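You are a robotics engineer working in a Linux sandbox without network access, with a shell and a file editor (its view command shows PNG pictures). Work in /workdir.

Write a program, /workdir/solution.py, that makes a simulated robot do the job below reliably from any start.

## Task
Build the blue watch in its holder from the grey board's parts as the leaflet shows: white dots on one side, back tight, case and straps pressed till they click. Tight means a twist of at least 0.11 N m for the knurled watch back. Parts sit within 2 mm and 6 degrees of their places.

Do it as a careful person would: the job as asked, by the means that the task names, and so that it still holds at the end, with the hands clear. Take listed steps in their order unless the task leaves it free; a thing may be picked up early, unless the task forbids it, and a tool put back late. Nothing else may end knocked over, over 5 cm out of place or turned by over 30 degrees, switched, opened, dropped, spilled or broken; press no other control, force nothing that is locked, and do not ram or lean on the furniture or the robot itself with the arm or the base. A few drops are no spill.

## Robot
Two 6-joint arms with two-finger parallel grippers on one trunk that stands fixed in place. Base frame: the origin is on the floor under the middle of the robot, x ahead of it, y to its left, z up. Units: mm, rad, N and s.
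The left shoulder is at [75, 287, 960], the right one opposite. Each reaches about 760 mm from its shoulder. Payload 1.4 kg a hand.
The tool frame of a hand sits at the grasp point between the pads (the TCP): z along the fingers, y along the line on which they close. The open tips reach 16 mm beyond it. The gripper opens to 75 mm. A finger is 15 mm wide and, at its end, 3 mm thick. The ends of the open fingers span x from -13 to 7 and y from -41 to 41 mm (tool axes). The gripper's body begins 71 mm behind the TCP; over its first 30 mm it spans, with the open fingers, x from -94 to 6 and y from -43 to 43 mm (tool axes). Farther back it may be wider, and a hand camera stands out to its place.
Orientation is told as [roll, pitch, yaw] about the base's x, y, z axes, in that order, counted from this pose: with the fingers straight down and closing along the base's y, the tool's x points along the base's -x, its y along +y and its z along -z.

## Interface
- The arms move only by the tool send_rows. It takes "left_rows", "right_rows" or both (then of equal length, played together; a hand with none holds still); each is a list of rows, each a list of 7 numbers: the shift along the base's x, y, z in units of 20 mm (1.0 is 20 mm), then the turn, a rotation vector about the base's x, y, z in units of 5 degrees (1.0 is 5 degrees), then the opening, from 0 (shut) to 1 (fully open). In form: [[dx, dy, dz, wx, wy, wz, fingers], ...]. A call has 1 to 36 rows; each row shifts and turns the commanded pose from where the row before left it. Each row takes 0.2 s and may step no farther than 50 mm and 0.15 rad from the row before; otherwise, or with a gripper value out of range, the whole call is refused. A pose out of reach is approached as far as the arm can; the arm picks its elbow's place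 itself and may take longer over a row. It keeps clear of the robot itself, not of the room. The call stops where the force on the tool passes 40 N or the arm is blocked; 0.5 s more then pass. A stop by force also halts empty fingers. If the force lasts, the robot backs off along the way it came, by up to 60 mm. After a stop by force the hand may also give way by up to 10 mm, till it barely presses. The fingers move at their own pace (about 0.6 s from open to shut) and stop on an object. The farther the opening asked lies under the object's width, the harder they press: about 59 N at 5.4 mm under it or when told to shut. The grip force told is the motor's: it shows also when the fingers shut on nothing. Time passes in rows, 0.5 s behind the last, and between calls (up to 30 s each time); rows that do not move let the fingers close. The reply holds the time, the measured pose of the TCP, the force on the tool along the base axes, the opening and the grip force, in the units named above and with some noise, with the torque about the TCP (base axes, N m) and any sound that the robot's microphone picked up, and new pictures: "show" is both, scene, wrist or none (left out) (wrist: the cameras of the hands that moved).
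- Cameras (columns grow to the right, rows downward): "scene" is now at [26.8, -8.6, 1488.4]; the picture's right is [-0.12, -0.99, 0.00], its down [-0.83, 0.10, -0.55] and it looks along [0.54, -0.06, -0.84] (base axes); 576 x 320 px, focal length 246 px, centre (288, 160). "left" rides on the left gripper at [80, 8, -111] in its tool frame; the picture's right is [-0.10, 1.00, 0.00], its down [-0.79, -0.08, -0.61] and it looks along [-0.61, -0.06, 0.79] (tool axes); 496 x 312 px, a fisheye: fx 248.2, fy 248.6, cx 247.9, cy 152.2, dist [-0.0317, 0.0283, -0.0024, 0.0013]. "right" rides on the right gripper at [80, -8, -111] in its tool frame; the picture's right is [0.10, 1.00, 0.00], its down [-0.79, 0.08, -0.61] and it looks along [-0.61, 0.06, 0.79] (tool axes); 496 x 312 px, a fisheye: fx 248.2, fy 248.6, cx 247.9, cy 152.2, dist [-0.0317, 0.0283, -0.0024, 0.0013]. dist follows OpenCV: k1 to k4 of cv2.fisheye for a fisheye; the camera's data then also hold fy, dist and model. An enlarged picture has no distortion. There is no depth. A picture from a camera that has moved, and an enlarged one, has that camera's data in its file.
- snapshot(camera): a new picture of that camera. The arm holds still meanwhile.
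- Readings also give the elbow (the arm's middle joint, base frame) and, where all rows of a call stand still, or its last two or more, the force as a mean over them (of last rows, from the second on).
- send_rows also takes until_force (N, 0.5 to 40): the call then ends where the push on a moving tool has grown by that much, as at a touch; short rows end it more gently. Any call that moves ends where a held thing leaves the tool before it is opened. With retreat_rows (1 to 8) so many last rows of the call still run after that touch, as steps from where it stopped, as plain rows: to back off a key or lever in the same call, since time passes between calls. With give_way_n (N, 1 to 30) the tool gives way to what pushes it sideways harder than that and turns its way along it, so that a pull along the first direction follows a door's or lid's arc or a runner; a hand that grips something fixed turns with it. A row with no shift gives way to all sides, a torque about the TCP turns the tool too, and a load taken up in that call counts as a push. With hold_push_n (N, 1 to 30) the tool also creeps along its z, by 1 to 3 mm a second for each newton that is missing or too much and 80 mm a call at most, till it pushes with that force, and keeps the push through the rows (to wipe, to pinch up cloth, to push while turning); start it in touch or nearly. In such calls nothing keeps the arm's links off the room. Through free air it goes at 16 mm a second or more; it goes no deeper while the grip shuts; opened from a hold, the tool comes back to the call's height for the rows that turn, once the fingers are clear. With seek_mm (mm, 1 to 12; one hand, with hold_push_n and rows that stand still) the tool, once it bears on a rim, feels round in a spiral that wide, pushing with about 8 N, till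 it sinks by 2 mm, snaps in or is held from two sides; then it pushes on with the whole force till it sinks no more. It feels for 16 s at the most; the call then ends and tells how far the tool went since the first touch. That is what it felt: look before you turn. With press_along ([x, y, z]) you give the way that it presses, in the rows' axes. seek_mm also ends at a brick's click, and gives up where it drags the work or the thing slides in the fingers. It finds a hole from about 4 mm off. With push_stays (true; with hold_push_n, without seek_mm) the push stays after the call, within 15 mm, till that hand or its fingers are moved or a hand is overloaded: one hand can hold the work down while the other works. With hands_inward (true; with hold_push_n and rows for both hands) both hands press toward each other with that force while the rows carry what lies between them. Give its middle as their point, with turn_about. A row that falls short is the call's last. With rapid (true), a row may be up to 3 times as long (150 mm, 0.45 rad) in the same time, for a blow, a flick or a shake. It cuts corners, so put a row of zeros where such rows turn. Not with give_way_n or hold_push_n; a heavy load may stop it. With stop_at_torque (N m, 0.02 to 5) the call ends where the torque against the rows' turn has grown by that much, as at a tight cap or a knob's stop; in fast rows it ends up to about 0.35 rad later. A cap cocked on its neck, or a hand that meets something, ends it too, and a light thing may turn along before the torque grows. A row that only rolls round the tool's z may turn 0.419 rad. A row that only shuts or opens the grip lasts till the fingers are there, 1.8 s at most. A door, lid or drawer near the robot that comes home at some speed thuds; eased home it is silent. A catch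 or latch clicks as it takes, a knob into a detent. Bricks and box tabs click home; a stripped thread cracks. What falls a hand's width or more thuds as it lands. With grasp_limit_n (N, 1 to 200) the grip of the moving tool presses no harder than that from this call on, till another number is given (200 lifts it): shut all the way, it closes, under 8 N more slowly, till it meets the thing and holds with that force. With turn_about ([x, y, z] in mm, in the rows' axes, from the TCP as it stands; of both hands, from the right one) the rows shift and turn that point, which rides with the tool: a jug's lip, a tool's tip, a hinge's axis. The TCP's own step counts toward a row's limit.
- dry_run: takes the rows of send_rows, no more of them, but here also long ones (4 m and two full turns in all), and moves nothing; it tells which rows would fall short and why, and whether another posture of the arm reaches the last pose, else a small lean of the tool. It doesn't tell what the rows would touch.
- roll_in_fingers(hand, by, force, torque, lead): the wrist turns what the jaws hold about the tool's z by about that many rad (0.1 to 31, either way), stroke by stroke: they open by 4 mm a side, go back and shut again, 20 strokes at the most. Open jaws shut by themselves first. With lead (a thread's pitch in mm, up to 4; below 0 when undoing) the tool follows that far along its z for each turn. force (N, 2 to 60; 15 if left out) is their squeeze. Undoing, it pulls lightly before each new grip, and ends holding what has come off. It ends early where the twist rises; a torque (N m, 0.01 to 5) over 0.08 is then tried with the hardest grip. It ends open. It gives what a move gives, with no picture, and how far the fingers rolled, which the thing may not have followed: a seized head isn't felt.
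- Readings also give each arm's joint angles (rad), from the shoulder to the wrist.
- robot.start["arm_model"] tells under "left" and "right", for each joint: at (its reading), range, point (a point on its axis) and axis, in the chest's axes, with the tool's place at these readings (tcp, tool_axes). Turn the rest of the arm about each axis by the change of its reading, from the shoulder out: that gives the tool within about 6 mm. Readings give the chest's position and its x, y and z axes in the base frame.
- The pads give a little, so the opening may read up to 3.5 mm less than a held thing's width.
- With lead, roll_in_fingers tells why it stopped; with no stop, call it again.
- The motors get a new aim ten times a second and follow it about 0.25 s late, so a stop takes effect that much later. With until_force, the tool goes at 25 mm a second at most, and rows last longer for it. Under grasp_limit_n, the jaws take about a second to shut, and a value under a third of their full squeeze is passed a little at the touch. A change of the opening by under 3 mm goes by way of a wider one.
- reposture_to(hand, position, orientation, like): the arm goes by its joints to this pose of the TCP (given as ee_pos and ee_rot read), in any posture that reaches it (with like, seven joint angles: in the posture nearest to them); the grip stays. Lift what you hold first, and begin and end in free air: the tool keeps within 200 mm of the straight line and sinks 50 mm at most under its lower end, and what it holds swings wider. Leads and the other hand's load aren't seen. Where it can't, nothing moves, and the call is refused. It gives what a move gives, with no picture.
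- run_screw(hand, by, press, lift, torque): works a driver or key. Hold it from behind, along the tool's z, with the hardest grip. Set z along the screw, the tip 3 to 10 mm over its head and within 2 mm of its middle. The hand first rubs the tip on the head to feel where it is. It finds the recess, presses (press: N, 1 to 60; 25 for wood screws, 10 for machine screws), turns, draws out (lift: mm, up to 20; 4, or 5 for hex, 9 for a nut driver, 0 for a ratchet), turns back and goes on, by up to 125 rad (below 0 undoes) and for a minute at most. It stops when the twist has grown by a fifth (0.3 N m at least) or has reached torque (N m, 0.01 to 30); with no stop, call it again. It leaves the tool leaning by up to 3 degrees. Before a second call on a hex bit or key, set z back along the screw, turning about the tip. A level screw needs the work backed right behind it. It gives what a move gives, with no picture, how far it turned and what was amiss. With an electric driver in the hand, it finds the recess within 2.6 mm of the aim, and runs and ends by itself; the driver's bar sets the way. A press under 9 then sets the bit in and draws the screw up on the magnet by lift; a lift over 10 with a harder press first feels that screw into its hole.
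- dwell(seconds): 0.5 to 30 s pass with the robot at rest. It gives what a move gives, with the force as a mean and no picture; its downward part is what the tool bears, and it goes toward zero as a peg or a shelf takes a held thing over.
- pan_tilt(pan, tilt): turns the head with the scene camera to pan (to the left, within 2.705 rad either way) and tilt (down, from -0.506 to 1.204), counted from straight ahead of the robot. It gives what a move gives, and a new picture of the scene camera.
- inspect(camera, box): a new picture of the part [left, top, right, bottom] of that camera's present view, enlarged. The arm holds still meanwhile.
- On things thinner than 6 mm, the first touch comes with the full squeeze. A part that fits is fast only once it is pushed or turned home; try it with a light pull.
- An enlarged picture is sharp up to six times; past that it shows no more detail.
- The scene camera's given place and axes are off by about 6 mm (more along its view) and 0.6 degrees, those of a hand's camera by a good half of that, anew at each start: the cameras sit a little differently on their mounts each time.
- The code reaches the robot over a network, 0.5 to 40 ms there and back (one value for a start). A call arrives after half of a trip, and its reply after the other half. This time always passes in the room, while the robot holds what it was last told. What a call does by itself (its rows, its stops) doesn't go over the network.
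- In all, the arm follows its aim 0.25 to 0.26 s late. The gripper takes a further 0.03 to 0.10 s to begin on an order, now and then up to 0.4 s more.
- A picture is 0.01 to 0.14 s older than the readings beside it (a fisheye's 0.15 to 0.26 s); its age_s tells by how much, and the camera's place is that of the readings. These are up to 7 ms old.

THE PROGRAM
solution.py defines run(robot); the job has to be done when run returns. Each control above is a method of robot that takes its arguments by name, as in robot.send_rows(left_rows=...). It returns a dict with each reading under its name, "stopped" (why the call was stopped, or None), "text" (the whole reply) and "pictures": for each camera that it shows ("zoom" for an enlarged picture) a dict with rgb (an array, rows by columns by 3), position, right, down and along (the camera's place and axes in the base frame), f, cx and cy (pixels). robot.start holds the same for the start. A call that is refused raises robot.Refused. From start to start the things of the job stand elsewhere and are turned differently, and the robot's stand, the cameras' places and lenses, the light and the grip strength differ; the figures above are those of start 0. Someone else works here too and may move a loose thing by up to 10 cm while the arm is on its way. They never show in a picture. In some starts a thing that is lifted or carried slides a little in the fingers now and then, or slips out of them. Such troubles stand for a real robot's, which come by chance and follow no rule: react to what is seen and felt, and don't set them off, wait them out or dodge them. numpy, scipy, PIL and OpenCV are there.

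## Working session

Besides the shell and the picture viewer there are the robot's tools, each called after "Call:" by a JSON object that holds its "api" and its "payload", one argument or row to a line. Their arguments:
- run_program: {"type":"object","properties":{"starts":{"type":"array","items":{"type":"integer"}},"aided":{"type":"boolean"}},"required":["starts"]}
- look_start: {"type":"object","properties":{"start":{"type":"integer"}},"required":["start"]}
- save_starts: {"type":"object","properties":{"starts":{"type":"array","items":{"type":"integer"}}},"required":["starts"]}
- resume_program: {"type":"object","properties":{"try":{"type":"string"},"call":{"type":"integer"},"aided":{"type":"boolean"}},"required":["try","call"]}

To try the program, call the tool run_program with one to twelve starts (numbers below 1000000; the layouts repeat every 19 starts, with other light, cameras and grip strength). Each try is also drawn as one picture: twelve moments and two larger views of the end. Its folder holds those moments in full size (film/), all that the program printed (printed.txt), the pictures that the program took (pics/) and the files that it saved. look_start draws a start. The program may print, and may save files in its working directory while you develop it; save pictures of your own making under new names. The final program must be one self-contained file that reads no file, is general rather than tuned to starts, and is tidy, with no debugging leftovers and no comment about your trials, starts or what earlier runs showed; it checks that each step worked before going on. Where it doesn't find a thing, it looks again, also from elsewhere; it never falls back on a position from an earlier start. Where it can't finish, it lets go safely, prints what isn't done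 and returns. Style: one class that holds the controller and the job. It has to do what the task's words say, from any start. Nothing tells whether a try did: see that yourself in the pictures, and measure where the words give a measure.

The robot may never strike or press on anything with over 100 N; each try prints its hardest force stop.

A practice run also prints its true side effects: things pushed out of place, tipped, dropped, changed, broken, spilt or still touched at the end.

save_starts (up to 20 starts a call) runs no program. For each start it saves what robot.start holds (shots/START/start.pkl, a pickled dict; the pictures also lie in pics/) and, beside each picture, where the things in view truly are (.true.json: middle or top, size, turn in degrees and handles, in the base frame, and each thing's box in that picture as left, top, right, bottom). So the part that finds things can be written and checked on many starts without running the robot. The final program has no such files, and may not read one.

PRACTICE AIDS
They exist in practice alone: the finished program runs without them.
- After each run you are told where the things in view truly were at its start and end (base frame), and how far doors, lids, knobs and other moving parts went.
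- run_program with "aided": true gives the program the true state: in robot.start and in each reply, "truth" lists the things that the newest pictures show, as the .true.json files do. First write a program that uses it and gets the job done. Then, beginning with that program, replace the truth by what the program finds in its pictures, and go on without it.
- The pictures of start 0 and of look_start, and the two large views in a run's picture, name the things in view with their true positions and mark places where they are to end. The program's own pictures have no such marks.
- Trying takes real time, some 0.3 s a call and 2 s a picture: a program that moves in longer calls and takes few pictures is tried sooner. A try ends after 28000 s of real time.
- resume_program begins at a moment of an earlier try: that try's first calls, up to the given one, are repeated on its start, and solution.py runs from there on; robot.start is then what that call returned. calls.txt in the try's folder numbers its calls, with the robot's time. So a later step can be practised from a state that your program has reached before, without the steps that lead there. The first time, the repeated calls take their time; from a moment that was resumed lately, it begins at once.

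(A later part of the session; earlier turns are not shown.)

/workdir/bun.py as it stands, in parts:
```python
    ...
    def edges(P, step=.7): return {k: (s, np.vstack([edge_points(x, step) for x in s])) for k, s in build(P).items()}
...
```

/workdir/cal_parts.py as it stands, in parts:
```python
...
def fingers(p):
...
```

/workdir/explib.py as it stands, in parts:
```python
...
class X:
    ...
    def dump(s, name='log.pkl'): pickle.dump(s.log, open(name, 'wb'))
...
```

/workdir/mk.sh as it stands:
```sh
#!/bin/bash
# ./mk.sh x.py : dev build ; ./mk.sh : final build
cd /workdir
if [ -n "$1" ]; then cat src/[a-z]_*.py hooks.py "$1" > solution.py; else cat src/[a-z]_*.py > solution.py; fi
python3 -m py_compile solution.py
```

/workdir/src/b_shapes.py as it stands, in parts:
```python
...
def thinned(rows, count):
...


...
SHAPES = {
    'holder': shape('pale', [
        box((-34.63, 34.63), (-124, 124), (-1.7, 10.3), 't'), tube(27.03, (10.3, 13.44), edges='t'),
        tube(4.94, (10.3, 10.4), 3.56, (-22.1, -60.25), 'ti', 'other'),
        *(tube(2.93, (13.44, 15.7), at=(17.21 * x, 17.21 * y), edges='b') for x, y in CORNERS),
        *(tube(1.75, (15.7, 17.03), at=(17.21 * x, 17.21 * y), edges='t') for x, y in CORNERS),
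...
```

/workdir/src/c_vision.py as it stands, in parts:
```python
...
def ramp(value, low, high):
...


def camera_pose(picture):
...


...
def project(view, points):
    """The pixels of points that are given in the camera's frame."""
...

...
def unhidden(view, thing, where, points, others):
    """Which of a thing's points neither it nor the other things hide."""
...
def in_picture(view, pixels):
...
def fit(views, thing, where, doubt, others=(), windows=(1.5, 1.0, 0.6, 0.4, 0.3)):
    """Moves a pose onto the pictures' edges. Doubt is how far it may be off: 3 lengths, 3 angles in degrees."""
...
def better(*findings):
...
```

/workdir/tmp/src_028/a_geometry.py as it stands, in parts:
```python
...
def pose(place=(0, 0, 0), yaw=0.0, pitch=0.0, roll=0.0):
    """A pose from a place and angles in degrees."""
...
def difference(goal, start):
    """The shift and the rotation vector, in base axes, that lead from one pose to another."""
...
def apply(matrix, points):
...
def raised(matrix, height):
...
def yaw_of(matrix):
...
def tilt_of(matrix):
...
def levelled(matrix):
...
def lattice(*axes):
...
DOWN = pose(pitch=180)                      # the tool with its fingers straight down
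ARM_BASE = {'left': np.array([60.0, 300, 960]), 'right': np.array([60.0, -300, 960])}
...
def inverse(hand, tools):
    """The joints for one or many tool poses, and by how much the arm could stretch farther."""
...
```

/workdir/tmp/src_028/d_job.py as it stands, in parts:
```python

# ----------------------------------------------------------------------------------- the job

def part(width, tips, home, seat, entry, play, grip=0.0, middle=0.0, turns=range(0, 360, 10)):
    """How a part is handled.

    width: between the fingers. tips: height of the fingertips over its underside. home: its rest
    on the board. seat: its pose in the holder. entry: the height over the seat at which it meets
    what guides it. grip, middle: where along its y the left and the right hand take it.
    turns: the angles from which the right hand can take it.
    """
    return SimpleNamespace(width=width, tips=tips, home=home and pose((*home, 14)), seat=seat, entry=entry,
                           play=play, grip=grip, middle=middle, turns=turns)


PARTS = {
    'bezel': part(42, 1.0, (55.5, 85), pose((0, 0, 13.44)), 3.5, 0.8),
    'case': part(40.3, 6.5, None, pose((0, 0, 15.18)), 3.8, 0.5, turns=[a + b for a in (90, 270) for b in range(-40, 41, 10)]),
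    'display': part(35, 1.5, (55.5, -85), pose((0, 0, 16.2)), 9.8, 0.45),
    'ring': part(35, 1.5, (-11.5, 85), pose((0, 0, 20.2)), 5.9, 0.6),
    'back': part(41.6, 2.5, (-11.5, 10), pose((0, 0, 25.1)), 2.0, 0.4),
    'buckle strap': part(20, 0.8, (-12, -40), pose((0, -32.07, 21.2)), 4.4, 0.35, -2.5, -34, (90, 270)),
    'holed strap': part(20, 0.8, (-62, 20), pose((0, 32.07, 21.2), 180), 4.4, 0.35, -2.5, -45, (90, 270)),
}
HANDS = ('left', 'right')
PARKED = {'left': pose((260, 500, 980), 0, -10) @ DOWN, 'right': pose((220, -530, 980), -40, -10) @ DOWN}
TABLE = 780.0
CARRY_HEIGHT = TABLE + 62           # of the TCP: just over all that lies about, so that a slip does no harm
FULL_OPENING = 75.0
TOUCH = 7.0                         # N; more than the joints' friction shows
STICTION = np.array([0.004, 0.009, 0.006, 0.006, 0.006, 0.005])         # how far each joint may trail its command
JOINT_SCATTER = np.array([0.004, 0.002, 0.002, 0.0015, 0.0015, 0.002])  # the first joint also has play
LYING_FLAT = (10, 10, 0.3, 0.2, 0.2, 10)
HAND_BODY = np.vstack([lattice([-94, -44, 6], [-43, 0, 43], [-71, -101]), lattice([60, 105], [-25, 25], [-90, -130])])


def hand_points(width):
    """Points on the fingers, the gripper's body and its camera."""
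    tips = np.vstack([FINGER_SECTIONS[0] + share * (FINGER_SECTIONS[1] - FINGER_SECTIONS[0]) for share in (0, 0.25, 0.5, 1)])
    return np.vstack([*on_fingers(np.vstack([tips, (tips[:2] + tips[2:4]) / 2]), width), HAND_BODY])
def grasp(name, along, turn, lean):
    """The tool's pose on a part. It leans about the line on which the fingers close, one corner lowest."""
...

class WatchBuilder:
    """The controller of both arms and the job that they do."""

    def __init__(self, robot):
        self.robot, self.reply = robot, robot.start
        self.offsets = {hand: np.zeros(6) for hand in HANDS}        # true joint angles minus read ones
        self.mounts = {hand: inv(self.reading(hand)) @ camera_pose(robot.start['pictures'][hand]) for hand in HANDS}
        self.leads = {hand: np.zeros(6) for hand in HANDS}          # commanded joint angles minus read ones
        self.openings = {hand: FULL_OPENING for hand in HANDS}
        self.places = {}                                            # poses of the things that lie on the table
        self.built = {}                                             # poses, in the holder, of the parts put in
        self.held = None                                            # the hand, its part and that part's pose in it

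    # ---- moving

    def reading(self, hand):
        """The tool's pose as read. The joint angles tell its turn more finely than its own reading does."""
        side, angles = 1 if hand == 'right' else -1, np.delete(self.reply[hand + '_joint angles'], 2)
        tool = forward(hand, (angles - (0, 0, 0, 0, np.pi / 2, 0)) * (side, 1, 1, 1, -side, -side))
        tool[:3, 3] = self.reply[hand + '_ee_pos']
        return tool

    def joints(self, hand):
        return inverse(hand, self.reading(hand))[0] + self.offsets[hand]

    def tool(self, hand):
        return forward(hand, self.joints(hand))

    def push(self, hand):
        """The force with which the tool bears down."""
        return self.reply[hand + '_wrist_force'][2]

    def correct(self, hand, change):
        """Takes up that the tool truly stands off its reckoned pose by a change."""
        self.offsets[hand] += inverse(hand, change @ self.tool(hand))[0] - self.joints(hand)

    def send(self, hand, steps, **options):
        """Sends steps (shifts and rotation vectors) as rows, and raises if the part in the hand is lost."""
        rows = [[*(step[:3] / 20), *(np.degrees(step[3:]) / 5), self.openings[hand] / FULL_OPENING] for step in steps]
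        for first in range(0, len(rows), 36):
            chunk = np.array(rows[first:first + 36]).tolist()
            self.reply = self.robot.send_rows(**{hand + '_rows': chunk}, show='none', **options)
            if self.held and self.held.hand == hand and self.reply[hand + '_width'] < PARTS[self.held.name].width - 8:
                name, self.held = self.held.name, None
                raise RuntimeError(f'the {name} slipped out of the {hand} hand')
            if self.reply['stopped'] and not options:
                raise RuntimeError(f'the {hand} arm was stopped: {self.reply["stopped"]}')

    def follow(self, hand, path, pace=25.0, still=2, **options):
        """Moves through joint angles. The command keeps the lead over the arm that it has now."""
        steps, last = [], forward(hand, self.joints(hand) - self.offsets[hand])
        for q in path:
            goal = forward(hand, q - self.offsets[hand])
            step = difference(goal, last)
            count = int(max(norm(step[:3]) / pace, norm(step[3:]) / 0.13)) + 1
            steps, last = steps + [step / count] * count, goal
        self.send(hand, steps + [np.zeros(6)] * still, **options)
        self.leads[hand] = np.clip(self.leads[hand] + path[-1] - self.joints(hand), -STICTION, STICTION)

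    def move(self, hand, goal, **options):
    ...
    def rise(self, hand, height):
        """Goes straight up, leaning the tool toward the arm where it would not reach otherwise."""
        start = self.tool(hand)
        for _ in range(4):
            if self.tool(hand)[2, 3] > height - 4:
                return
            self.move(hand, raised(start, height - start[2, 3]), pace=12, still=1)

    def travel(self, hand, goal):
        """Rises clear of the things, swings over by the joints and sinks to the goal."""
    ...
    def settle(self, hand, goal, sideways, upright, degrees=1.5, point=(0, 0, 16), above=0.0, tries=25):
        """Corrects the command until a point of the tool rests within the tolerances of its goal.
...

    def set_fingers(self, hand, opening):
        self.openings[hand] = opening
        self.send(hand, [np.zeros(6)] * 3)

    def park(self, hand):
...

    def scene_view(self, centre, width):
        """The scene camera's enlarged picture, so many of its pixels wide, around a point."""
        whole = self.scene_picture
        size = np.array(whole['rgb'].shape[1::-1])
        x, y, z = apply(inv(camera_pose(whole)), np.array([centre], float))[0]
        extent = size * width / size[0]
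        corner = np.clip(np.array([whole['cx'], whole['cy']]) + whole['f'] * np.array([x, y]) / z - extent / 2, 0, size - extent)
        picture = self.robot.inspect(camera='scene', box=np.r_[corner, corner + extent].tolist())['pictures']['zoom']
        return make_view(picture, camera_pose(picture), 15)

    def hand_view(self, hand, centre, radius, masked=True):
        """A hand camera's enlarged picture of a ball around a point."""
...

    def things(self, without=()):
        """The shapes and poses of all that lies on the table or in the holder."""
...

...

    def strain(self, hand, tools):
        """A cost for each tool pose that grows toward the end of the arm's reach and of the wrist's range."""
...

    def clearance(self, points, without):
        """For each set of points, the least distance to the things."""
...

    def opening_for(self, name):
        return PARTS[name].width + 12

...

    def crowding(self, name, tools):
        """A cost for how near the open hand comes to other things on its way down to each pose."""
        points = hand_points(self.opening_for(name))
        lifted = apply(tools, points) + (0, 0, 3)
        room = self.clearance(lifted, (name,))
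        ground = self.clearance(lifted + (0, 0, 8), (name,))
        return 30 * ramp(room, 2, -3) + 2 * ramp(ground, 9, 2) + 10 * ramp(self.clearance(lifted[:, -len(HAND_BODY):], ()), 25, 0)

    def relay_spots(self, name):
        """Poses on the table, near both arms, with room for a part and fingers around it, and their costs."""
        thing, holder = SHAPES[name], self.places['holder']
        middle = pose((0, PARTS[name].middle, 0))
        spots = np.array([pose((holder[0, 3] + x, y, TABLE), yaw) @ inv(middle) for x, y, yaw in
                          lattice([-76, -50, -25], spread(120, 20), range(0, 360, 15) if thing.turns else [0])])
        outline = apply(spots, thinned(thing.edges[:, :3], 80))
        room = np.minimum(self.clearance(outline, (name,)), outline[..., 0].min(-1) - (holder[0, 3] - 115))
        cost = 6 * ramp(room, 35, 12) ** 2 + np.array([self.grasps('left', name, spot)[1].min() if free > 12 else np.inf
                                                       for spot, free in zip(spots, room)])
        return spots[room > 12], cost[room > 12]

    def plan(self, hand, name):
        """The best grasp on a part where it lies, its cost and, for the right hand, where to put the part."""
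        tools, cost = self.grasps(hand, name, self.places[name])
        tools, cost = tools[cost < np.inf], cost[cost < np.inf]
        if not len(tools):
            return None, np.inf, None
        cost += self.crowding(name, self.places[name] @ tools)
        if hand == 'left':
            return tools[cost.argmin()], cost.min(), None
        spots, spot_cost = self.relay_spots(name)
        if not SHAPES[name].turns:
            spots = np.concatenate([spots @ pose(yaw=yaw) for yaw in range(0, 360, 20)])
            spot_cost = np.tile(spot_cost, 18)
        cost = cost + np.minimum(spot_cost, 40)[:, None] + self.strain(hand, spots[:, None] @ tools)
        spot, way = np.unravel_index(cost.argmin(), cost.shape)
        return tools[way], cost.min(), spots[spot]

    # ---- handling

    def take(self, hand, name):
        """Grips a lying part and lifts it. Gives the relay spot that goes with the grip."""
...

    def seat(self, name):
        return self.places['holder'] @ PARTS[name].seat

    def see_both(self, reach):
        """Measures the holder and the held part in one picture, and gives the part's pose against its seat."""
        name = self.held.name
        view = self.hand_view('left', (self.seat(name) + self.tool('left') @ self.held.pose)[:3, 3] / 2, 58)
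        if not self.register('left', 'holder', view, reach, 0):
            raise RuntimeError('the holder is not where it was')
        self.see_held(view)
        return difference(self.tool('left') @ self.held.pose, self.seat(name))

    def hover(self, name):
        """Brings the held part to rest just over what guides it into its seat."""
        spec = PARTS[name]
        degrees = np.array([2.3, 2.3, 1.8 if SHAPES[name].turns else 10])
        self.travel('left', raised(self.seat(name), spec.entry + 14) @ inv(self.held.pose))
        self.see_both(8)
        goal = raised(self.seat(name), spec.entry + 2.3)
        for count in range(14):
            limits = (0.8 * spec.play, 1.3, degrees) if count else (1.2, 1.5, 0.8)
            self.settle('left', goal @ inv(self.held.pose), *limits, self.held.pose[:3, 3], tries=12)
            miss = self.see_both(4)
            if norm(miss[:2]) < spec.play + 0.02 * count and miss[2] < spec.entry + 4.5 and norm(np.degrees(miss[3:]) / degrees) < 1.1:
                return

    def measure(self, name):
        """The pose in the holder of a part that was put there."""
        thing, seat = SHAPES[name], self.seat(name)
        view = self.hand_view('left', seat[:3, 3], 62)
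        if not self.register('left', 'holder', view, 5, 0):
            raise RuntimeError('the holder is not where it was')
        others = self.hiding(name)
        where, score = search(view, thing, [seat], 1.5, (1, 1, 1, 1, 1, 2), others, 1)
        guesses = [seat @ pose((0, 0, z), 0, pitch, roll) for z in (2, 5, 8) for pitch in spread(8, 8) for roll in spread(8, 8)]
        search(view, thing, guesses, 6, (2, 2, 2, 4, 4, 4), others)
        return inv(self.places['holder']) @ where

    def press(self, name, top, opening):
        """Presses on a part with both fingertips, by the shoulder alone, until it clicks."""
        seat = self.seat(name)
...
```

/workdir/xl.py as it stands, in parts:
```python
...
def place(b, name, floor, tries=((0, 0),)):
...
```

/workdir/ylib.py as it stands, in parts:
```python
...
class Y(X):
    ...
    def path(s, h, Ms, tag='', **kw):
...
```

```bash
cd /workdir && python3 - <<'EOF'
s = open('src/d_job.py').read()
def between(a, b): return s[s.index(a):s.index(b)]
head = '''
# ----------------------------------------------------------------------------------- the job

def part(width, tips, home, seat, entry, play, proud=0.0, press=None, grip=0.0, middle=0.0, turns=range(0, 360, 15)):
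    """How a part is handled.

    width: between the fingers. tips: height of the fingertips over its underside. home: its rest
    on the board. seat: its pose in the holder. entry: the height over the seat at which it, or
    the fingers, meet the watch. play: how far off it may be let go. proud: how high it stands
    till it is pressed or screwed home. press: the height and the opening at which the fingertips
    press it. grip, middle: where along its y the left and the right hand take it. turns: the
    angles from which it can be taken.
    """
    return SimpleNamespace(width=width, tips=tips, home=home and pose((*home, 14)), seat=seat, entry=entry, play=play,
                           proud=proud, press=press, grip=grip, middle=middle, turns=turns)


STRAP = dict(entry=4.4, play=0.35, proud=1.5, press=(4.2, 13.0), grip=-2.5, turns=(90, 270))
PARTS = {
    'bezel': part(42, 1.0, (55.5, 85), pose((0, 0, 13.44)), entry=3.5, play=0.8),
    'case': part(40.3, 6.5, None, pose((0, 0, 15.15)), entry=3.8, play=0.5, proud=1.7, press=(11.9, 35.0),
                 turns=[a + b for a in (90, 270) for b in range(-40, 41, 10)]),
    'display': part(35, 1.5, (55.5, -85), pose((0, 0, 16.1)), entry=9.8, play=0.45),
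    'ring': part(35, 1.5, (-11.5, 85), pose((0, 0, 20.25)), entry=5.9, play=0.6),
    'back': part(41.8, 2.8, (-11.5, 10), pose((0, 0, 24.71)), entry=2.3, play=0.4, proud=1.1),
    'buckle strap': part(20, 0.8, (-12, -40), pose((0, -32.07, 21.15)), middle=-34, **STRAP),
    'holed strap': part(20, 0.8, (-62, 20), pose((0, 32.07, 21.15), 180), middle=-45, **STRAP),
}
TWIST, PITCH = 0.15, 0.75           # N m asked for the back, and its thread's mm a turn
HANDS = {'left': 'holder', 'right': 'board'}                            # what each arm takes its bearings from
PARKED = {'left': pose((260, 500, 980), 0, -10) @ DOWN, 'right': pose((220, -530, 980), -40, -10) @ DOWN}
TABLE = 780.0
FEET = {'holder': 1.7, 'board': 0.0}                                    # heights of their frames over the table
TABLE_IN_FRONT = 90.0               # from the holder's middle to the table's edge
CARRY_HEIGHT = TABLE + 62           # of the TCP: just over all that lies about, so that a slip does no harm
FULL_OPENING = 75.0
TOUCH, HARDEST_PRESS = 7.0, 28.0    # N; the first is more than the joints' friction shows
''' + between("STICTION = np.array", "class WatchBuilder")
body = '''class WatchBuilder:
    """The controller of both arms and the job that they do."""

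    def __init__(self, robot):
        self.robot, self.reply = robot, robot.start
        self.offsets = {hand: np.zeros(6) for hand in HANDS}        # true joint angles minus read ones
        self.mounts = {hand: inv(self.reading(hand)) @ camera_pose(robot.start['pictures'][hand]) for hand in HANDS}
        self.leads = {hand: np.zeros(6) for hand in HANDS}          # commanded joint angles minus read ones
        self.openings = {hand: FULL_OPENING for hand in HANDS}
        self.scene_picture = robot.start['pictures']['scene']
        self.edge = None                                            # x of the table's front edge
        self.places = {}                                            # poses of the things that lie about
        self.built = []                                             # the parts put into the holder
        self.case_shift = np.eye(4)                                 # how the case lies off its seat
        self.held = None                                            # the hand, its part and that part's pose in it
        self.clicked = False                                        # whether the newest part was heard to click

    # ---- moving

    def call(self, control, **arguments):
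        reply = getattr(self.robot, control)(**arguments)
        self.clicked |= any(word in str(reply.get('heard')) for word in ('snap', 'click'))
        if control != 'inspect':
            self.reply = reply
        return reply

''' + between("    def reading(self", "    def send(self") + '''    def send(self, hand, steps):
        """Sends steps (shifts and rotation vectors) as rows, and raises if they fail or the held part is lost."""
        rows = [[*(step[:3] / 20), *(np.degrees(step[3:]) / 5), self.openings[hand] / FULL_OPENING] for step in steps]
        for first in range(0, len(rows), 36):
            self.call('send_rows', show='none', **{hand + '_rows': np.array(rows[first:first + 36]).tolist()})
            if self.held and self.held.hand == hand and self.reply[hand + '_width'] < PARTS[self.held.name].width - 8:
                name, self.held = self.held.name, None
                raise RuntimeError(f'the {name} slipped out of the {hand} hand')
            if self.reply['stopped']:
                raise RuntimeError(f'the {hand} arm was {self.reply["stopped"]}')

''' + between("    def follow(self", "    def scene_view(self").replace(", **options", "").replace('"""Goes straight up, leaning the tool toward the arm where it would not reach otherwise."""', '"""Goes straight up till the TCP is at least at a height."""').replace("    def move(self, hand, goal):\n        self.follow(hand, [inverse(hand, goal)[0]])", "    def move(self, hand, goal, pace=25.0, still=2):\n        self.follow(hand, [inverse(hand, goal)[0]], pace, still)").replace("    def set_fingers", '''    def turn_shoulder(self, angle):
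        """Lowers the left hand by its shoulder alone, which leaves the other joints stuck where they are."""
        self.follow('left', [self.joints('left') + np.eye(6)[1] * angle], still=1)

    def set_fingers''') + between("    def scene_view(self", "    def things(self").replace("self.robot.inspect(", "self.call('inspect', ") + '''    def seat(self, name):
        """Where a part belongs: the bezel and the case in the holder, the others on the case as it lies."""
        return self.places['holder'] @ (np.eye(4) if name == 'bezel' else self.case_shift) @ PARTS[name].seat

    def things(self, without=()):
        """The shapes and poses of all that lies on the table or in the holder."""
        poses = {**self.places, **{name: self.seat(name) for name in self.built}}
        return [(SHAPES[name], where) for name, where in poses.items() if name not in without]

    def hiding(self, where, *names):
        """The parts, other than the named ones, that may hide a thing at a pose."""
        others = [(thing, place) for thing, place in self.things((*names, 'board', 'leaflet', 'holder'))
                  if norm(place[:2, 3] - where[:2, 3]) < 150]
        if self.held and self.held.name not in names:
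            others.append((SHAPES[self.held.name], self.tool(self.held.hand) @ self.held.pose))
        return others

    def survey(self):
        """Finds the holder, the board and the leaflet with the scene camera."""
        for hand in HANDS:
            self.park(hand)
        for pan, tilt, width in ((0, 1.05, 330), (0, 0.95, 420), (0.4, 1.0, 420), (-0.4, 1.0, 420)):
            self.scene_picture = self.call('pan_tilt', pan=pan, tilt=tilt)['pictures']['scene']
            centre = apply(pose(yaw=np.degrees(pan)), np.array([[520, 0, TABLE]]))[0]
            views = [self.scene_view(centre, width)]
            found = {name: search(views, SHAPES[name], [pose(centre + (0, 0, foot), yaw) for yaw in range(0, 360, 6)],
                                  (200, 400), LYING_FLAT, tries=4) for name, foot in FEET.items()}
            if min(score for _, score in found.values()) > 1.4:
                self.places.update({name: levelled(where) for name, (where, _) in found.items()})
                holder = self.places['holder'][:3, 3]
                guesses = [pose(holder + (90, 90, 0), yaw, -54) for yaw in spread(24, 4)]
                self.places['leaflet'] = search(views, SHAPES['leaflet'], guesses, (100, 200), (10, 10, 0.3, 2, 2, 10))[0]
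                self.edge = self.edge or holder[0] - TABLE_IN_FRONT
                return
        raise RuntimeError('the holder and the board are not to be seen')

    def ground(self, place):
        """The height of what lies under a place: the table, the board or the holder's plate."""
        for name in FEET:
            plate, (x, y, _) = SHAPES[name].solids[0], apply(inv(self.places[name]), np.array([place], float))[0]
            if abs(x) < plate.high[0] and abs(y) < plate.high[1]:
                return TABLE + FEET[name] + plate.high[2]
        return TABLE

    def register(self, hand, name, view, reach, turn=0):
        """Corrects an arm's joint offsets by its camera's view of the holder or the board; tells if it saw it."""
        known = self.places[name]
        leans = spread(turn / 2, 4) if turn > 6 else [0]
        guesses = [known @ pose((0, 0, z), yaw, pitch, roll)
                   for z in spread(reach / 4, 5) for yaw in spread(turn, 2.5) for pitch in leans for roll in leans]
        where, score = search([view], SHAPES[name], guesses, reach, (reach,) * 3 + (turn + 1,) * 3, self.hiding(known), 2 + int(turn / 2))
        if score > 1.3:
            self.correct(hand, known @ inv(where))
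            view.camera = known @ inv(where) @ view.camera
        return score > 1.3

    def overlook(self, hand):
        """Brings a hand's camera high over the holder or the board."""
        centre = self.places[HANDS[hand]][:3, 3]
        yaw = -60 if hand == 'left' else np.degrees(np.arctan2(*(centre - ARM_BASE[hand])[1::-1]))
        self.travel(hand, pose(centre + (0, 0, 120), yaw) @ pose((-45, 0, 0), pitch=-20) @ DOWN)

    def calibrate(self, hand):
        """Learns where a hand's camera sits against its fingers, and where the arm truly is."""
        self.offsets[hand], self.openings[hand] = np.zeros(6), 45.0
        self.overlook(hand)
        for aside in (30, -60, 30):
            tool = self.tool(hand)
            view = self.hand_view(hand, apply(tool, np.array([[0, 0, 2]]))[0], 42, masked=False)
            shift, score = finger_shift(view, tool, self.reply[hand + '_width'])
            if score > 0.55:
                self.mounts[hand] = pose(shift) @ self.mounts[hand]
                break
            self.travel(hand, pose((0, aside, 0)) @ tool)
        else:
            raise RuntimeError(f'the {hand} fingers are not to be seen')
        for turn in (5, 9, 12):
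            if self.register(hand, HANDS[hand], self.hand_view(hand, self.places[HANDS[hand]][:3, 3], 190), 40, turn):
                return self.park(hand)
        raise RuntimeError(f'the {hand} camera does not find the {HANDS[hand]}')

    def table_views(self):
        """Pictures of the table with their middles: first from the scene camera, then from each hand."""
        board = self.places['board'][:3, 3]
        for aside in (0, 300, -250):
            yield self.scene_view(board + (0, aside, 0), 192), board + (0, aside, 0)
        for hand, name in HANDS.items():
            self.overlook(hand)
            view = self.hand_view(hand, self.places[name][:3, 3], 250)
            self.park(hand)
            yield view, np.r_[board[0], self.places[name][1, 3], TABLE]

    def spot_on_rests(self):
        """Notes the parts that lie on their rests on the board, and forgets where the others were."""
        views = [self.scene_view(self.places['board'][:3, 3], 192)]
        for name, spec in PARTS.items():
            self.places.pop(name, None)
            if spec.home is not None and name not in self.built:
                where, score = search(views, SHAPES[name], [self.places['board'] @ spec.home], 8, LYING_FLAT, tries=1)
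                if score > 1.1:
                    self.places[name] = levelled(where)

    def spot(self, name):
        """Looks for a part anywhere on the table in front of the board's far edge."""
        thing, best = SHAPES[name], (None, 0.0)
        for view, middle in self.table_views():
            guesses = [pose(middle + (-10, 0, 3), yaw) for yaw in (range(0, 360, 10) if thing.turns else [0])]
            where, score = search([view], thing, guesses, (155, 290), LYING_FLAT, tries=5)
            ray = where[:3, 3] - view.camera[:3, 3]
            best = better(best, (pose(ray * (self.ground(where[:3, 3]) - where[2, 3]) / ray[2]) @ levelled(where), score))
            if score > 1.35:
                break
        if best[1] > 1.0:
            self.places[name] = best[0]

    def see(self, hand, name, reach):
        """Measures a lying part with a hand's camera. One that lies flat also tells the arm its height."""
        thing, known = SHAPES[name], self.places[name]
        others = self.hiding(known, name)
        views = [self.hand_view(hand, apply(known, (thing.low + thing.high)[None] / 2)[0], thing.size / 2 + reach + 5)]
        yaws = spread(0.6 * reach, 5) if thing.turns else [0]
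        guesses = [known @ pose((0, 0, z), yaw) for z in spread(reach / 4, 4) for yaw in yaws]
        where, score = search(views, thing, guesses, reach, (5, 5, 5, 3, 3, 5), others)
        if score < 1.5 and reach > 10:
            guesses = [levelled(known) @ pose((0, 0, z), yaw, pitch, roll) for z in (-6, 0, 6) for yaw in yaws
                       for pitch in spread(12, 12) for roll in spread(12, 12)]
            where, score = better((where, score), search(views, thing, guesses, reach, (5, 5, 5, 8, 8, 5), others, 6))
        if score < 1.15:
            raise RuntimeError(f'the {name} is not where it was')
        if tilt_of(where) < 3.5:
            lift = pose((0, 0, known[2, 3] - where[2, 3]))
            self.correct(hand, lift)
            where = lift @ levelled(where)
        self.places[name] = where

    def see_held(self, view):
        """Measures the pose of the held part in the fingers; tells if it saw it."""
        thing, tool = SHAPES[self.held.name], self.tool(self.held.hand)
        known = tool @ self.held.pose
        where, score = search([view], thing, [known], 2.5, (2, 2, 2, 2, 2, 2), tries=1)
        if score < 1.3:
            pivot = tool @ pose((0, 0, 14))
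            guesses = [pivot @ pose((0, 0, z), pitch=lean) @ inv(pivot) @ known for z in spread(4, 2) for lean in spread(20, 5)]
            where, score = better((where, score), search([view], thing, guesses, 10, (3, 3, 3, 4, 4, 4)))
        if score > 0.9:
            self.held.pose = inv(tool) @ where
        return score > 0.9

    def see_watch(self, name, reach):
        """Looks at a part's seat, and measures the holder, the case in it and a held part in that one picture."""
        centre = (self.seat(name) + self.seat('case'))[:3, 3] / 2
        if self.held:
            centre[2] = (self.tool('left') @ self.held.pose)[2, 3] - 4
        view = self.hand_view('left', centre, 62)
        if not self.register('left', 'holder', view, reach):
            raise RuntimeError('the holder is not where it was')
        if self.held and not self.see_held(view):
            raise RuntimeError(f'the {name} does not sit in the fingers as it should')
        if 'case' in self.built and name != 'case':
            seat = inv(self.places['holder']) @ self.seat('case')
            seat = self.places['holder'] @ pose((*seat[:2, 3], PARTS['case'].seat[2, 3]), yaw_of(seat))
            shape_name, left_out = ('closed case', ('case', 'back')) if 'strap' in name else ('case', ('case',))
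            where = fit([view], SHAPES[shape_name], seat, (0.7, 0.7, 0.2, 0.15, 0.15, 1), self.hiding(seat, *left_out))
            self.case_shift = inv(self.places['holder']) @ where @ inv(PARTS['case'].seat)
        return view

    # ---- planning

''' + between("    def strain(self", "    def opening_for") + '''    def crowding(self, name, tools):
        """A cost for how near the open hand comes to other things on its way down to each pose."""
        points = apply(tools, hand_points(PARTS[name].width + SPARE)) + (0, 0, 3)
        return (30 * ramp(self.clearance(points, (name,)), 2, -3) + 2 * ramp(self.clearance(points + (0, 0, 8), (name,)), 9, 2)
                + 10 * ramp(self.clearance(points[:, -len(HAND_BODY):], ()), 25, 0))

    def grasps(self, hand, name):
        """The ways in which a hand can hold a part, as poses of the tool on it, and their costs."""
        spec = PARTS[name]
        if hand == 'right':
            ways = lattice(spec.turns, range(-35, 26, 5))
            return np.array([grasp(name, spec.middle, *way) for way in ways]), (ways[:, 1] / 20) ** 2
        square = -90 - yaw_of(spec.seat)
        ways = lattice([square] if SHAPES[name].turns else spec.turns, range(0, -26, -5))
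        at_seat = self.seat(name) @ np.array([grasp(name, spec.grip, square, lean) for _, lean in ways])
        return np.array([grasp(name, spec.grip, *way) for way in ways]), (ways[:, 1] / 20) ** 2 + self.strain(hand, at_seat)

    def relays(self, name):
        """Free poses for a part on the table, and what it costs to get it from each into the left hand."""
        rows = lattice(self.edge + np.array([22, 30, 45, 65, 90]), [self.places['board'][1, 3] - 210, *spread(180, 20)],
                       range(0, 360, 15))
        spots = np.array([pose((x, y, TABLE), yaw) for x, y, yaw in rows]) @ pose((0, -PARTS[name].middle, 0))
        outline = apply(spots, thinned(SHAPES[name].edges[:, :3], 80))
        room, brink = self.clearance(outline, (name,)), outline[..., 0].min(-1) - self.edge
        free = (room > 11) & (brink > 0)
        spots, cost = spots[free], (4 * ramp(room, 30, 11) ** 2 + 4 * ramp(brink, 20, 0) ** 2)[free]
        tools, grasp_cost = self.grasps('left', name)
        direct = cost + (grasp_cost + self.strain('left', spots[:, None] @ tools)).min(1)
        tools, grasp_cost = self.grasps('right', name)
        strain = self.strain('right', spots[:, None] @ tools)
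        regrasped = cost + 8 + (grasp_cost + strain + (strain + direct[:, None]).min(0)).min(1)
        return spots, np.minimum(np.minimum(direct, regrasped), cost + 60)

    def plan(self, hand, name):
        """The best grasp on a part where it lies, and its cost."""
        tools, cost = self.grasps(hand, name)
        cost = cost + self.strain(hand, self.places[name] @ tools) + self.crowding(name, self.places[name] @ tools)
        if hand == 'right' and cost.min() < np.inf:
            tools, cost = tools[cost < np.inf], cost[cost < np.inf]
            spots, onward = self.relays(name)
            cost += (onward[:, None] + self.strain(hand, spots[:, None] @ tools)).min(0)
        return tools[cost.argmin()], cost.min()

    # ---- handling

    def take(self, hand, name):
        """Grips a lying part and lifts it."""
        self.openings[hand] = PARTS[name].width + SPARE
        for height, reach in ((45, 25), (14, 8)):
            tool, cost = self.plan(hand, name)
            if cost == np.inf:
                raise RuntimeError(f'the {hand} hand cannot get at the {name}')
            self.travel(hand, raised(self.places[name] @ tool, height))
            self.see(hand, name, reach)
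        goal = self.places[name] @ tool
        self.settle(hand, raised(goal, 4), 1.2, 2)
        self.settle(hand, goal, 1.0, 0.8)
        self.set_fingers(hand, 0.0)
        if abs(self.reply[hand + '_width'] - PARTS[name].width + 1.5) > 3:
            self.set_fingers(hand, PARTS[name].width + SPARE)
            raise RuntimeError(f'the {hand} hand missed the {name}')
        where = inv(self.tool(hand)) @ self.places.pop(name)
        centred = pose((0, -where[1, 3], 0)) @ where
        if not SHAPES[name].turns:
            centred = centred @ pose(yaw=yaw_of(inv(centred) @ DOWN) + 90)
        self.held = SimpleNamespace(hand=hand, name=name, pose=centred)
        self.rise(hand, CARRY_HEIGHT)

    def let_go(self):
        hand, name, where = self.held.hand, self.held.name, self.tool(self.held.hand) @ self.held.pose
        self.held = None
        self.set_fingers(hand, PARTS[name].width + SPARE - 2)
        return where

    def put_down(self):
        """Sets the held part on the table, feeling for it, and takes the hand out of the way."""
        hand, name = self.held.hand, self.held.name
        spots, cost = self.relays(name)
        tools = spots @ inv(self.held.pose)
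        spot = spots[(cost + self.strain(hand, tools) + self.crowding(name, tools)).argmin()]
        self.travel(hand, raised(spot, 30) @ inv(self.held.pose))
        self.see_held(self.hand_view(hand, (self.tool(hand) @ self.held.pose)[:3, 3], SHAPES[name].size))
        self.settle(hand, raised(spot, 12) @ inv(self.held.pose), 2, 3)
        for _ in range(8):
            before = self.tool(hand)
            self.move(hand, raised(before, -5), pace=3, still=1)
            if before[2, 3] - self.tool(hand)[2, 3] < 2 and self.push(hand) > TOUCH / 2:
                break
        self.move(hand, raised(self.tool(hand), max(self.push(hand), 0)), still=1)
        where = self.let_go()
        self.places[name] = pose((*where[:2, 3], TABLE), yaw_of(where))
        self.park(hand)

    def fetch(self, name):
        """Gets a part into the left hand, by way of the right one where that is needed."""
        if name not in self.places:
            raise RuntimeError(f'the {name} is not to be seen')
        for _ in range(3):
            cost = self.plan('left', name)[1]
            if cost < 12 or cost < self.plan('right', name)[1] + 8:
                break
            self.park('left')
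            self.take('right', name)
            self.put_down()
        self.take('left', name)

    # ---- building

    def drop_in(self, name):
        """Brings the held part to rest just over what guides it into its seat, and lets it go."""
        spec = PARTS[name]
        degrees = np.array([2.3, 2.3, 1.8 if SHAPES[name].turns else 10])
        self.travel('left', raised(self.seat(name), spec.entry + 14) @ inv(self.held.pose))
        self.see_watch(name, 15)
        for count in range(14):
            limits = (0.8 * spec.play, 1.3, degrees) if count else (1.2, 1.5, 0.8)
            goal = raised(self.seat(name), spec.entry + 2.3) @ inv(self.held.pose)
            self.settle('left', goal, *limits, self.held.pose[:3, 3], tries=12)
            self.see_watch(name, 5)
            miss = difference(self.tool('left') @ self.held.pose, self.seat(name))
            if norm(miss[:2]) < spec.play + 0.02 * count and miss[2] < spec.entry + 4.5 and norm(np.degrees(miss[3:]) / degrees) < 1.1:
                self.let_go()
                self.built.append(name)
                self.clicked = False
                return
        raise RuntimeError(f'the {name} does not come to rest over its seat')

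    def lies_right(self, name):
        """Looks from two sides whether a part lies in its seat. If not, it counts as lying about again."""
        thing, proud, views = SHAPES[name], PARTS[name].proud, []
        self.rise('left', CARRY_HEIGHT)
        self.openings['left'] = 65.0
        for yaw, back in ((-20, 35), (-90, 0)):
            over = self.places['holder'] @ pose(PARTS[name].seat[:3, 3] * (1, 0.5, 0) + (0, 0, 62), yaw)
            self.travel('left', over @ pose((-back, 0, 0), pitch=-5) @ DOWN)
            views.append(self.see_watch(name, 12))
        seat = self.seat(name)
        others = self.hiding(seat, name)
        seated, score = search(views, thing, [seat, raised(seat, proud)], 1.5, (1, 1, 1, 1, 1, 2), others, 1)
        guesses = [seat @ pose((0, 0, z), 0, pitch, roll) for z in (2, 5, 8) for pitch in spread(8, 8) for roll in spread(8, 8)]
        where, score = better((seated, score + 0.08), search(views, thing, guesses, 8, (2, 2, 2, 4, 4, 4), others))
        miss = difference(where, seat)
        if score > 1.15 and norm(miss[:2]) < 1.9 and miss[2] < proud + 1.2 and norm(miss[3:5]) < 0.06 and abs(miss[5]) < 0.09:
            if name == 'case':
                self.case_shift = inv(self.places['holder']) @ pose((*where[:2, 3], seat[2, 3]), yaw_of(where)) @ inv(PARTS[name].seat)
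            return True
        self.built.remove(name)
        if score < 1.15:
            raise RuntimeError(f'the {name} is not to be seen in the holder')
        self.places[name] = where
        return False

    def press(self, name):
        """Presses a part with both fingertips, harder and harder, till it clicks."""
        top, self.openings['left'] = PARTS[name].press
        tools, cost = self.grasps('left', name)
        tool = raised(tools[cost.argmin()], top + PARTS[name].proud - PARTS[name].tips)
        self.travel('left', raised(self.seat(name) @ tool, 9))
        for _ in range(2):
            self.see_watch(name, 8)
            self.settle('left', self.seat(name) @ tool, 0.6, 2, above=4)
        turned = 0
        while not self.clicked and self.push('left') < HARDEST_PRESS and turned < 0.22:
            self.turn_shoulder(0.008)
            turned += 0.008
        self.turn_shoulder(-turned - 0.02)

    def screw(self):
        """Turns the back till the twist has risen to what is asked twice running, with a new aim in between."""
        stops = 0
        for count in range(12):
            tool = pose((0, 0, 3.4), -90) @ DOWN @ pose((0, 0, -16))
            self.openings['left'] = PARTS['back'].width + SPARE
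            if not count:
                self.travel('left', raised(self.seat('back') @ tool, 10))
            self.settle('left', raised(self.seat('back') @ tool, 4), 2, 3)
            self.see_watch('back', 8)
            self.settle('left', self.seat('back') @ tool, 0.6, 0.8, 0.8)
            self.call('roll_in_fingers', hand='left', by=3.0, force=15, torque=TWIST, lead=PITCH)
            stops = stops + 1 if 'torque' in str(self.reply['stopped']) else 0
            if stops == 2:
                return
        raise RuntimeError('the back does not get tight')

    def mount(self, name):
        """Does one step of the leaflet, going on from where an earlier attempt at it ended."""
        for _ in range(4):
            if name not in self.built:
                self.fetch(name)
                self.drop_in(name)
            if PARTS[name].press and self.clicked:
                return
            if not self.lies_right(name):
                continue
            if name == 'back':
                return self.screw()
            if not PARTS[name].press:
                return
            self.press(name)
        if not (name in self.built and self.clicked):
            raise RuntimeError(f'the {name} does not go home')

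    def take_stock(self):
        """Frees the hands, and finds the things and the arms' true poses anew."""
        self.survey()
        if self.held:
            self.put_down()
        for hand in HANDS:
            self.calibrate(hand)
        self.spot_on_rests()
        for name in PARTS:
            if name not in self.built and name not in self.places:
                self.spot(name)

    def withdraw(self):
        """Puts down what is still held and takes both hands away."""
        for _ in range(3):
            try:
                if self.held:
                    self.put_down()
                for hand in HANDS:
                    self.park(hand)
                return
            except (RuntimeError, self.robot.Refused) as mishap:
                print(f'While withdrawing, {mishap}.')

    def build(self):
        todo = list(PARTS)
        for _ in range(10):
            try:
                self.take_stock()
                while todo:
                    self.mount(todo[0])
                    todo.pop(0)
                break
            except (RuntimeError, self.robot.Refused) as mishap:
                print(f'Looking again, since {mishap}.')
        self.withdraw()
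        print(f'Not done: {", ".join(todo)}.' if todo else 'The watch is built.')


def run(robot):
    WatchBuilder(robot).build()
'''
head = head.replace("FULL_OPENING = 75.0\n", "FULL_OPENING, SPARE = 75.0, 11.0    # the widest opening, and how much wider than a part the fingers go\n")
open('src/d_job.py', 'w').write(head + body)
EOF
cat > hooks.py <<'EOF'


# ============ dev hooks
import pickle, os, time, sys, traceback, builtins
np.set_printoptions(suppress=True, linewidth=200, precision=2)
LOG = open('dev.txt', 'w'); NPIC = [0]; TRUTH = {}
def log(*a): builtins.print(*a, file=LOG, flush=True)
def print(*a): builtins.print(*a); log('PRINT', *a)
def fmt(M): return f'{M[:3, 3].round(2)} rpy{Rotation.from_matrix(M[:3, :3]).as_euler("xyz", degrees=True).round(1)}'
def draw(view, thing, where, others, col=(0, 255, 0)):
    if not hasattr(view, 'im'): view.im = np.clip(255 * (view.image / 255.)**.8, 0, 255).astype('u1'); NPIC[0] += 1; view.n = NPIC[0]; view.rec = []
    e = thing.edges[unhidden(view, thing, where, thing.edges[:, :3], others)]
    uv = project(view, apply(inv(view.camera) @ where, e[:, :3]))
    for u in uv[in_picture(view, uv)]: cv2.circle(view.im, tuple(np.round(u * 16).astype(int)), 6, col, -1, cv2.LINE_AA, 4)
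    os.makedirs('v', exist_ok=True); cv2.imwrite(f'v/{view.n:03}.jpg', view.im[:, :, ::-1], [1, 92])
NAMES = {id(v): k for k, v in SHAPES.items()}
_search = search
def search(views, thing, guesses, reach, doubt, others=(), tries=3):
    t = time.time(); where, score = _search(views, thing, guesses, reach, doubt, others, tries); t = time.time() - t
    for view in views:
        draw(view, thing, where, others, (0, 255, 0) if NAMES.get(id(thing)) not in ('holder', 'board') else (255, 0, 255))
        view.rec.append(dict(name=NAMES.get(id(thing)), where=where, camera=view.camera.copy(), guesses=guesses, reach=reach, doubt=doubt, tries=tries, score=score, others=[(NAMES.get(id(o)), w) for o, w in others]))
        pickle.dump(dict(image=view.image.astype('u1'), f=view.f, centre=view.centre, clear=view.clear, rec=view.rec), open(f'v/{view.n:03}.pkl', 'wb'))
    log(f'   {[v.n for v in views]} search {NAMES.get(id(thing))} n={len(guesses)} r={reach} score {score:.2f} {fmt(where)} moved {(where - guesses[len(guesses) // 2])[:3, 3].round(2)} {t:.1f}s')
    return where, score
_finger_shift = finger_shift
def finger_shift(*a): r = _finger_shift(*a); log('   fingers', r[0], round(r[1], 2)); return r
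class Spy:
    def __init__(s, robot): s.r = robot; s.start = robot.start; s.Refused = robot.Refused; s.n = 0
    def __getattr__(s, k):
        def f(**kw):
            o = getattr(s.r, k)(**kw); s.n += 1
            for t in o.get('truth') or []:
                if isinstance(t, dict): TRUTH[t['name']] = (s.n, t.get('centre'), t.get('yaw'), t.get('tilt'))
            snd = {a: b for a, b in o.items() if not a.startswith(('left_', 'right_', 'chest', 'head pan', 'left joints', 'right joints')) and a not in ('stopped', 'text', 't', 'pictures', 'truth')}
            if k in ('inspect', 'snapshot') and 'heard' not in o: return o
            snd = {a[:40]: str(b)[:90] for a, b in snd.items()}
            if o.get('stopped') or snd or k not in ('send_rows', 'inspect', 'pan_tilt'): log(f'  call {s.n} {k} t={o.get("t")}', 'stopped:', str(o.get('stopped'))[:120], snd, o.get('left_wrist_force'))
            return o
        return f
TN = {'holder': 'watch holder', 'board': 'watch kit board', 'bezel': 'orange bezel', 'case': 'blue watch case', 'display': 'round display board', 'ring': 'yellow retaining ring', 'back': 'knurled watch back', 'buckle strap': 'buckle strap', 'holed strap': 'holed strap'}
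def traced(name):
    f = getattr(WatchBuilder, name)
    def g(self, *a, **k):
        n0 = self.robot.n
        if name not in ('settle', 'see_watch', 'let_go', 'plan'): log(f'{name}', *[x for x in a if isinstance(x, (str, int, float))], f'@call {n0} t={self.reply["t"]}')
        if name == 'let_go': t0 = self.tool(self.held.hand); hand = self.held.hand; log('  release', fmt(t0 @ self.held.pose), 'F', self.push(hand))
        r = f(self, *a, **k)
        if name == 'let_go': log('  moved in release', (difference(self.tool(hand), t0) * [1, 1, 1, 57, 57, 57]).round(1))
        if name == 'see_watch': log('  seen', rel(self, a[0]) if self.held else '', 'case', fmt(self.case_shift))
        if name == 'settle' and a[2] < 1.6 and self.robot.n > n0: at = pose(a[5] if len(a) > 5 else (0, 0, 16)); log(f'  settle {r} in {self.robot.n - n0}: miss {difference(a[1] @ at, self.tool(a[0]) @ at) * [1, 1, 1, 57, 57, 57]} F {self.push(a[0])}')
        if name == 'take': log('  held', fmt(self.held.pose), 'w', self.reply[self.held.hand + '_width'], self.reply[self.held.hand + '_grasp_force'], 'tool', fmt(self.tool(self.held.hand) @ DOWN), 'true', TRUTH.get(TN[a[1]]))
        if name == 'calibrate': log('  offsets', np.degrees(self.offsets[a[0]]), 'mount', self.mounts[a[0]][:3, 3])
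        if name == 'plan': log('  plan', a[0], round(r[1], 1))
        if name == 'lies_right': log('  RESULT', r, 'seat', fmt(self.seat(a[0])), 'true', TRUTH.get(TN[a[0]]))
        if name == 'press': log('  clicked', self.clicked)
        return r
    setattr(WatchBuilder, name, g)
for n in 'survey spot calibrate take put_down drop_in lies_right see_watch settle let_go press screw withdraw plan'.split(): traced(n)
def rel(b, name):
    d = difference(b.tool('left') @ b.held.pose, b.seat(name)); return d * [1, 1, 1, 57.3, 57.3, 57.3]
def shot(b, tag, cam='left', centre=None, radius=45):
    c = b.places['holder'][:3, 3] + (0, 0, 20) if centre is None else centre
    v = b.scene_view(c, 96) if cam == 'scene' else b.hand_view(cam, c, radius)
    NPIC[0] += 1; os.makedirs('v', exist_ok=True); v.n = NPIC[0]; v.im = np.clip(255 * (v.image / 255.)**.7, 0, 255).astype('u1'); v.rec = [dict(name='holder', where=b.places['holder'], camera=v.camera.copy())]
    cv2.imwrite(f'v/{v.n:03}.jpg', v.im[:, :, ::-1], [1, 92]); pickle.dump(dict(image=v.image.astype('u1'), f=v.f, centre=v.centre, clear=v.clear, rec=v.rec), open(f'v/{v.n:03}.pkl', 'wb')); log(f'   [{v.n}] shot {tag}')
    return v
def views(b, tag, far=False):
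    c = b.places['holder'][:3, 3] + (0, 0, 22); b.openings['left'] = 75.
    for yaw, lean, back, up in ((-90, 0, 0, 40), (-90, -30, 25, 50), (-10, -20, 15, 45), (60, -20, 15, 45), (60, 10, 0, 40)):
        b.travel('left', pose(c - back * pose(yaw=yaw)[:3, 0] + (0, 0, up), yaw, lean) @ DOWN); b.send('left', [np.zeros(6)] * 2)
        v = shot(b, tag, radius=105 if far else 55); b.register('left', 'holder', v, 12, 2.5)
_follow = WatchBuilder.follow; JL = open('joints.txt', 'w')
def follow(self, hand, path, *a, **k):
    q = self.joints(hand); r0 = np.delete(self.reply[hand + '_joint angles'], 2); _follow(self, hand, path, *a, **k); r1 = np.delete(self.reply[hand + '_joint angles'], 2)
    builtins.print(self.robot.n, hand[0], *(f'{x * 1000:.1f}' for x in np.r_[path[-1] - q, (r1 - r0) * ([-1, 1, 1, 1, 1, 1] if hand == 'left' else [1, 1, 1, 1, -1, -1])]), *self.reply[hand + '_wrist_force'], *self.reply[hand + '_ee_pos'], file=JL, flush=True)
WatchBuilder.follow = follow
def run(robot):
    WatchBuilder(Spy(robot)).build()
EOF
cat > x7.py <<'EOF'
def run(robot):
    b = WatchBuilder(Spy(robot)); b.take_stock()
    for n in PARTS: b.mount(n)
    views(b, 'straps', True)
    tool = b.seat('back') @ pose((0, 0, 3.4), -90) @ DOWN @ pose((0, 0, -16))
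    for tq in (.15, .2, .3, .45, .7, 1.0):
        b.openings['left'] = 53.; b.travel('left', raised(tool, 6)); b.see_watch('back', 8); b.settle('left', tool, .6, .8, .8); log('TORQUE', tq)
        b.call('roll_in_fingers', hand='left', by=2.0, force=15, torque=tq, lead=PITCH)
        if 'heard' in b.reply or not b.reply['stopped']: break
    b.withdraw()
EOF
./mk.sh x7.py; echo > x0.py
```

```text
(no output)
```

Call:
{"api": "run_program", "payload": {
  "starts": [2],
  "aided": true
}}

```text
start 2: the program crashed; ended at 367 s after 242 calls; force stops 0; side effects: none; picture: runs/029_start2/film.png
truly, at the start (base frame, mm): orange bezel middle [510.0, -40.0, 797.0], turned -90.0 degrees; round display board middle [510.0, -210.0, 798.0], turned -90.0 degrees; yellow retaining ring middle [443.0, -40.0, 797.0], turned -90.0 degrees; blue watch case middle [477.0, -375.0, 786.0], turned -160.0 degrees; knurled watch back middle [443.0, -115.0, 798.0], turned -90.0 degrees; buckle strap middle [443.0, -199.0, 797.0], turned -90.0 degrees; holed strap middle [393.0, -152.0, 797.0], turned 90.0 degrees; watch holder middle [410.0, 160.0, 793.0], turned -90.0 degrees; watch kit board middle [455.0, -125.0, 787.0], turned -90.0 degrees; watch leaflet middle [596.0, 244.0, 913.0], turned -87.0 degrees
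truly, at the end (base frame, mm): orange bezel middle [410.0, 160.0, 798.0], turned -133.0 degrees; round display board middle [411.0, 161.0, 803.0], turned -89.0 degrees; yellow retaining ring middle [443.0, -40.0, 797.0], turned -90.0 degrees; blue watch case middle [410.0, 160.0, 803.0], turned -90.0 degrees; knurled watch back middle [443.0, -115.0, 798.0], turned -90.0 degrees; buckle strap middle [443.0, -199.0, 797.0], turned -90.0 degrees; holed strap middle [393.0, -152.0, 797.0], turned 90.0 degrees; watch holder middle [410.0, 160.0, 793.0], turned -90.0 degrees; watch leaflet middle [596.0, 242.0, 913.0], turned -86.0 degrees; watch kit board middle [455.0, -125.0, 787.0], turned -90.0 degrees; antistatic brush middle [669.0, -75.0, 786.0], turned 0.0 degrees; circuit board middle [640.0, -150.0, 790.0], turned -90.0 degrees; open watch head middle [640.0, -150.0, 789.0], turned -90.0 degrees; circuit board middle [635.0, -205.0, 790.0], turned -55.0 degrees; open watch head middle [635.0, -205.0, 789.0], turned -90.0 degrees; bottom gift box middle [834.0, 60.0, 807.0], turned -94.0 degrees
truly, parts that move: test jig power switch slides from 0 (shut) to 12 (open) mm: 0 at the start, 0 to 0 on the way, 0 at the end; bottom gift box lid turns from 0 (shut) to 150 (open) degrees: -0 at the start, -0 to -0 on the way, -0 at the end; press ram slides from 0 (shut) to 42 (open) mm: 0 at the start, 0 to 0 on the way, 0 at the end
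Traceback (most recent call last):
  File "solution.py", line 1226, in run
    for n in PARTS: b.mount(n)
                    ~~~~~~~^^^
  File "solution.py", line 1090, in mount
    self.fetch(name)
    ~~~~~~~~~~^^^^^^
  File "solution.py", line 1006, in fetch
    self.take('left', name)
    ~~~~~~~~~^^^^^^^^^^^^^^
  File "solution.py", line 1192, in g
    r = f(self, *a, **k)
  File "solution.py", line 962, in take
    raise RuntimeError(f'the {hand} hand missed the {name}')
RuntimeError: the left hand missed the display
```

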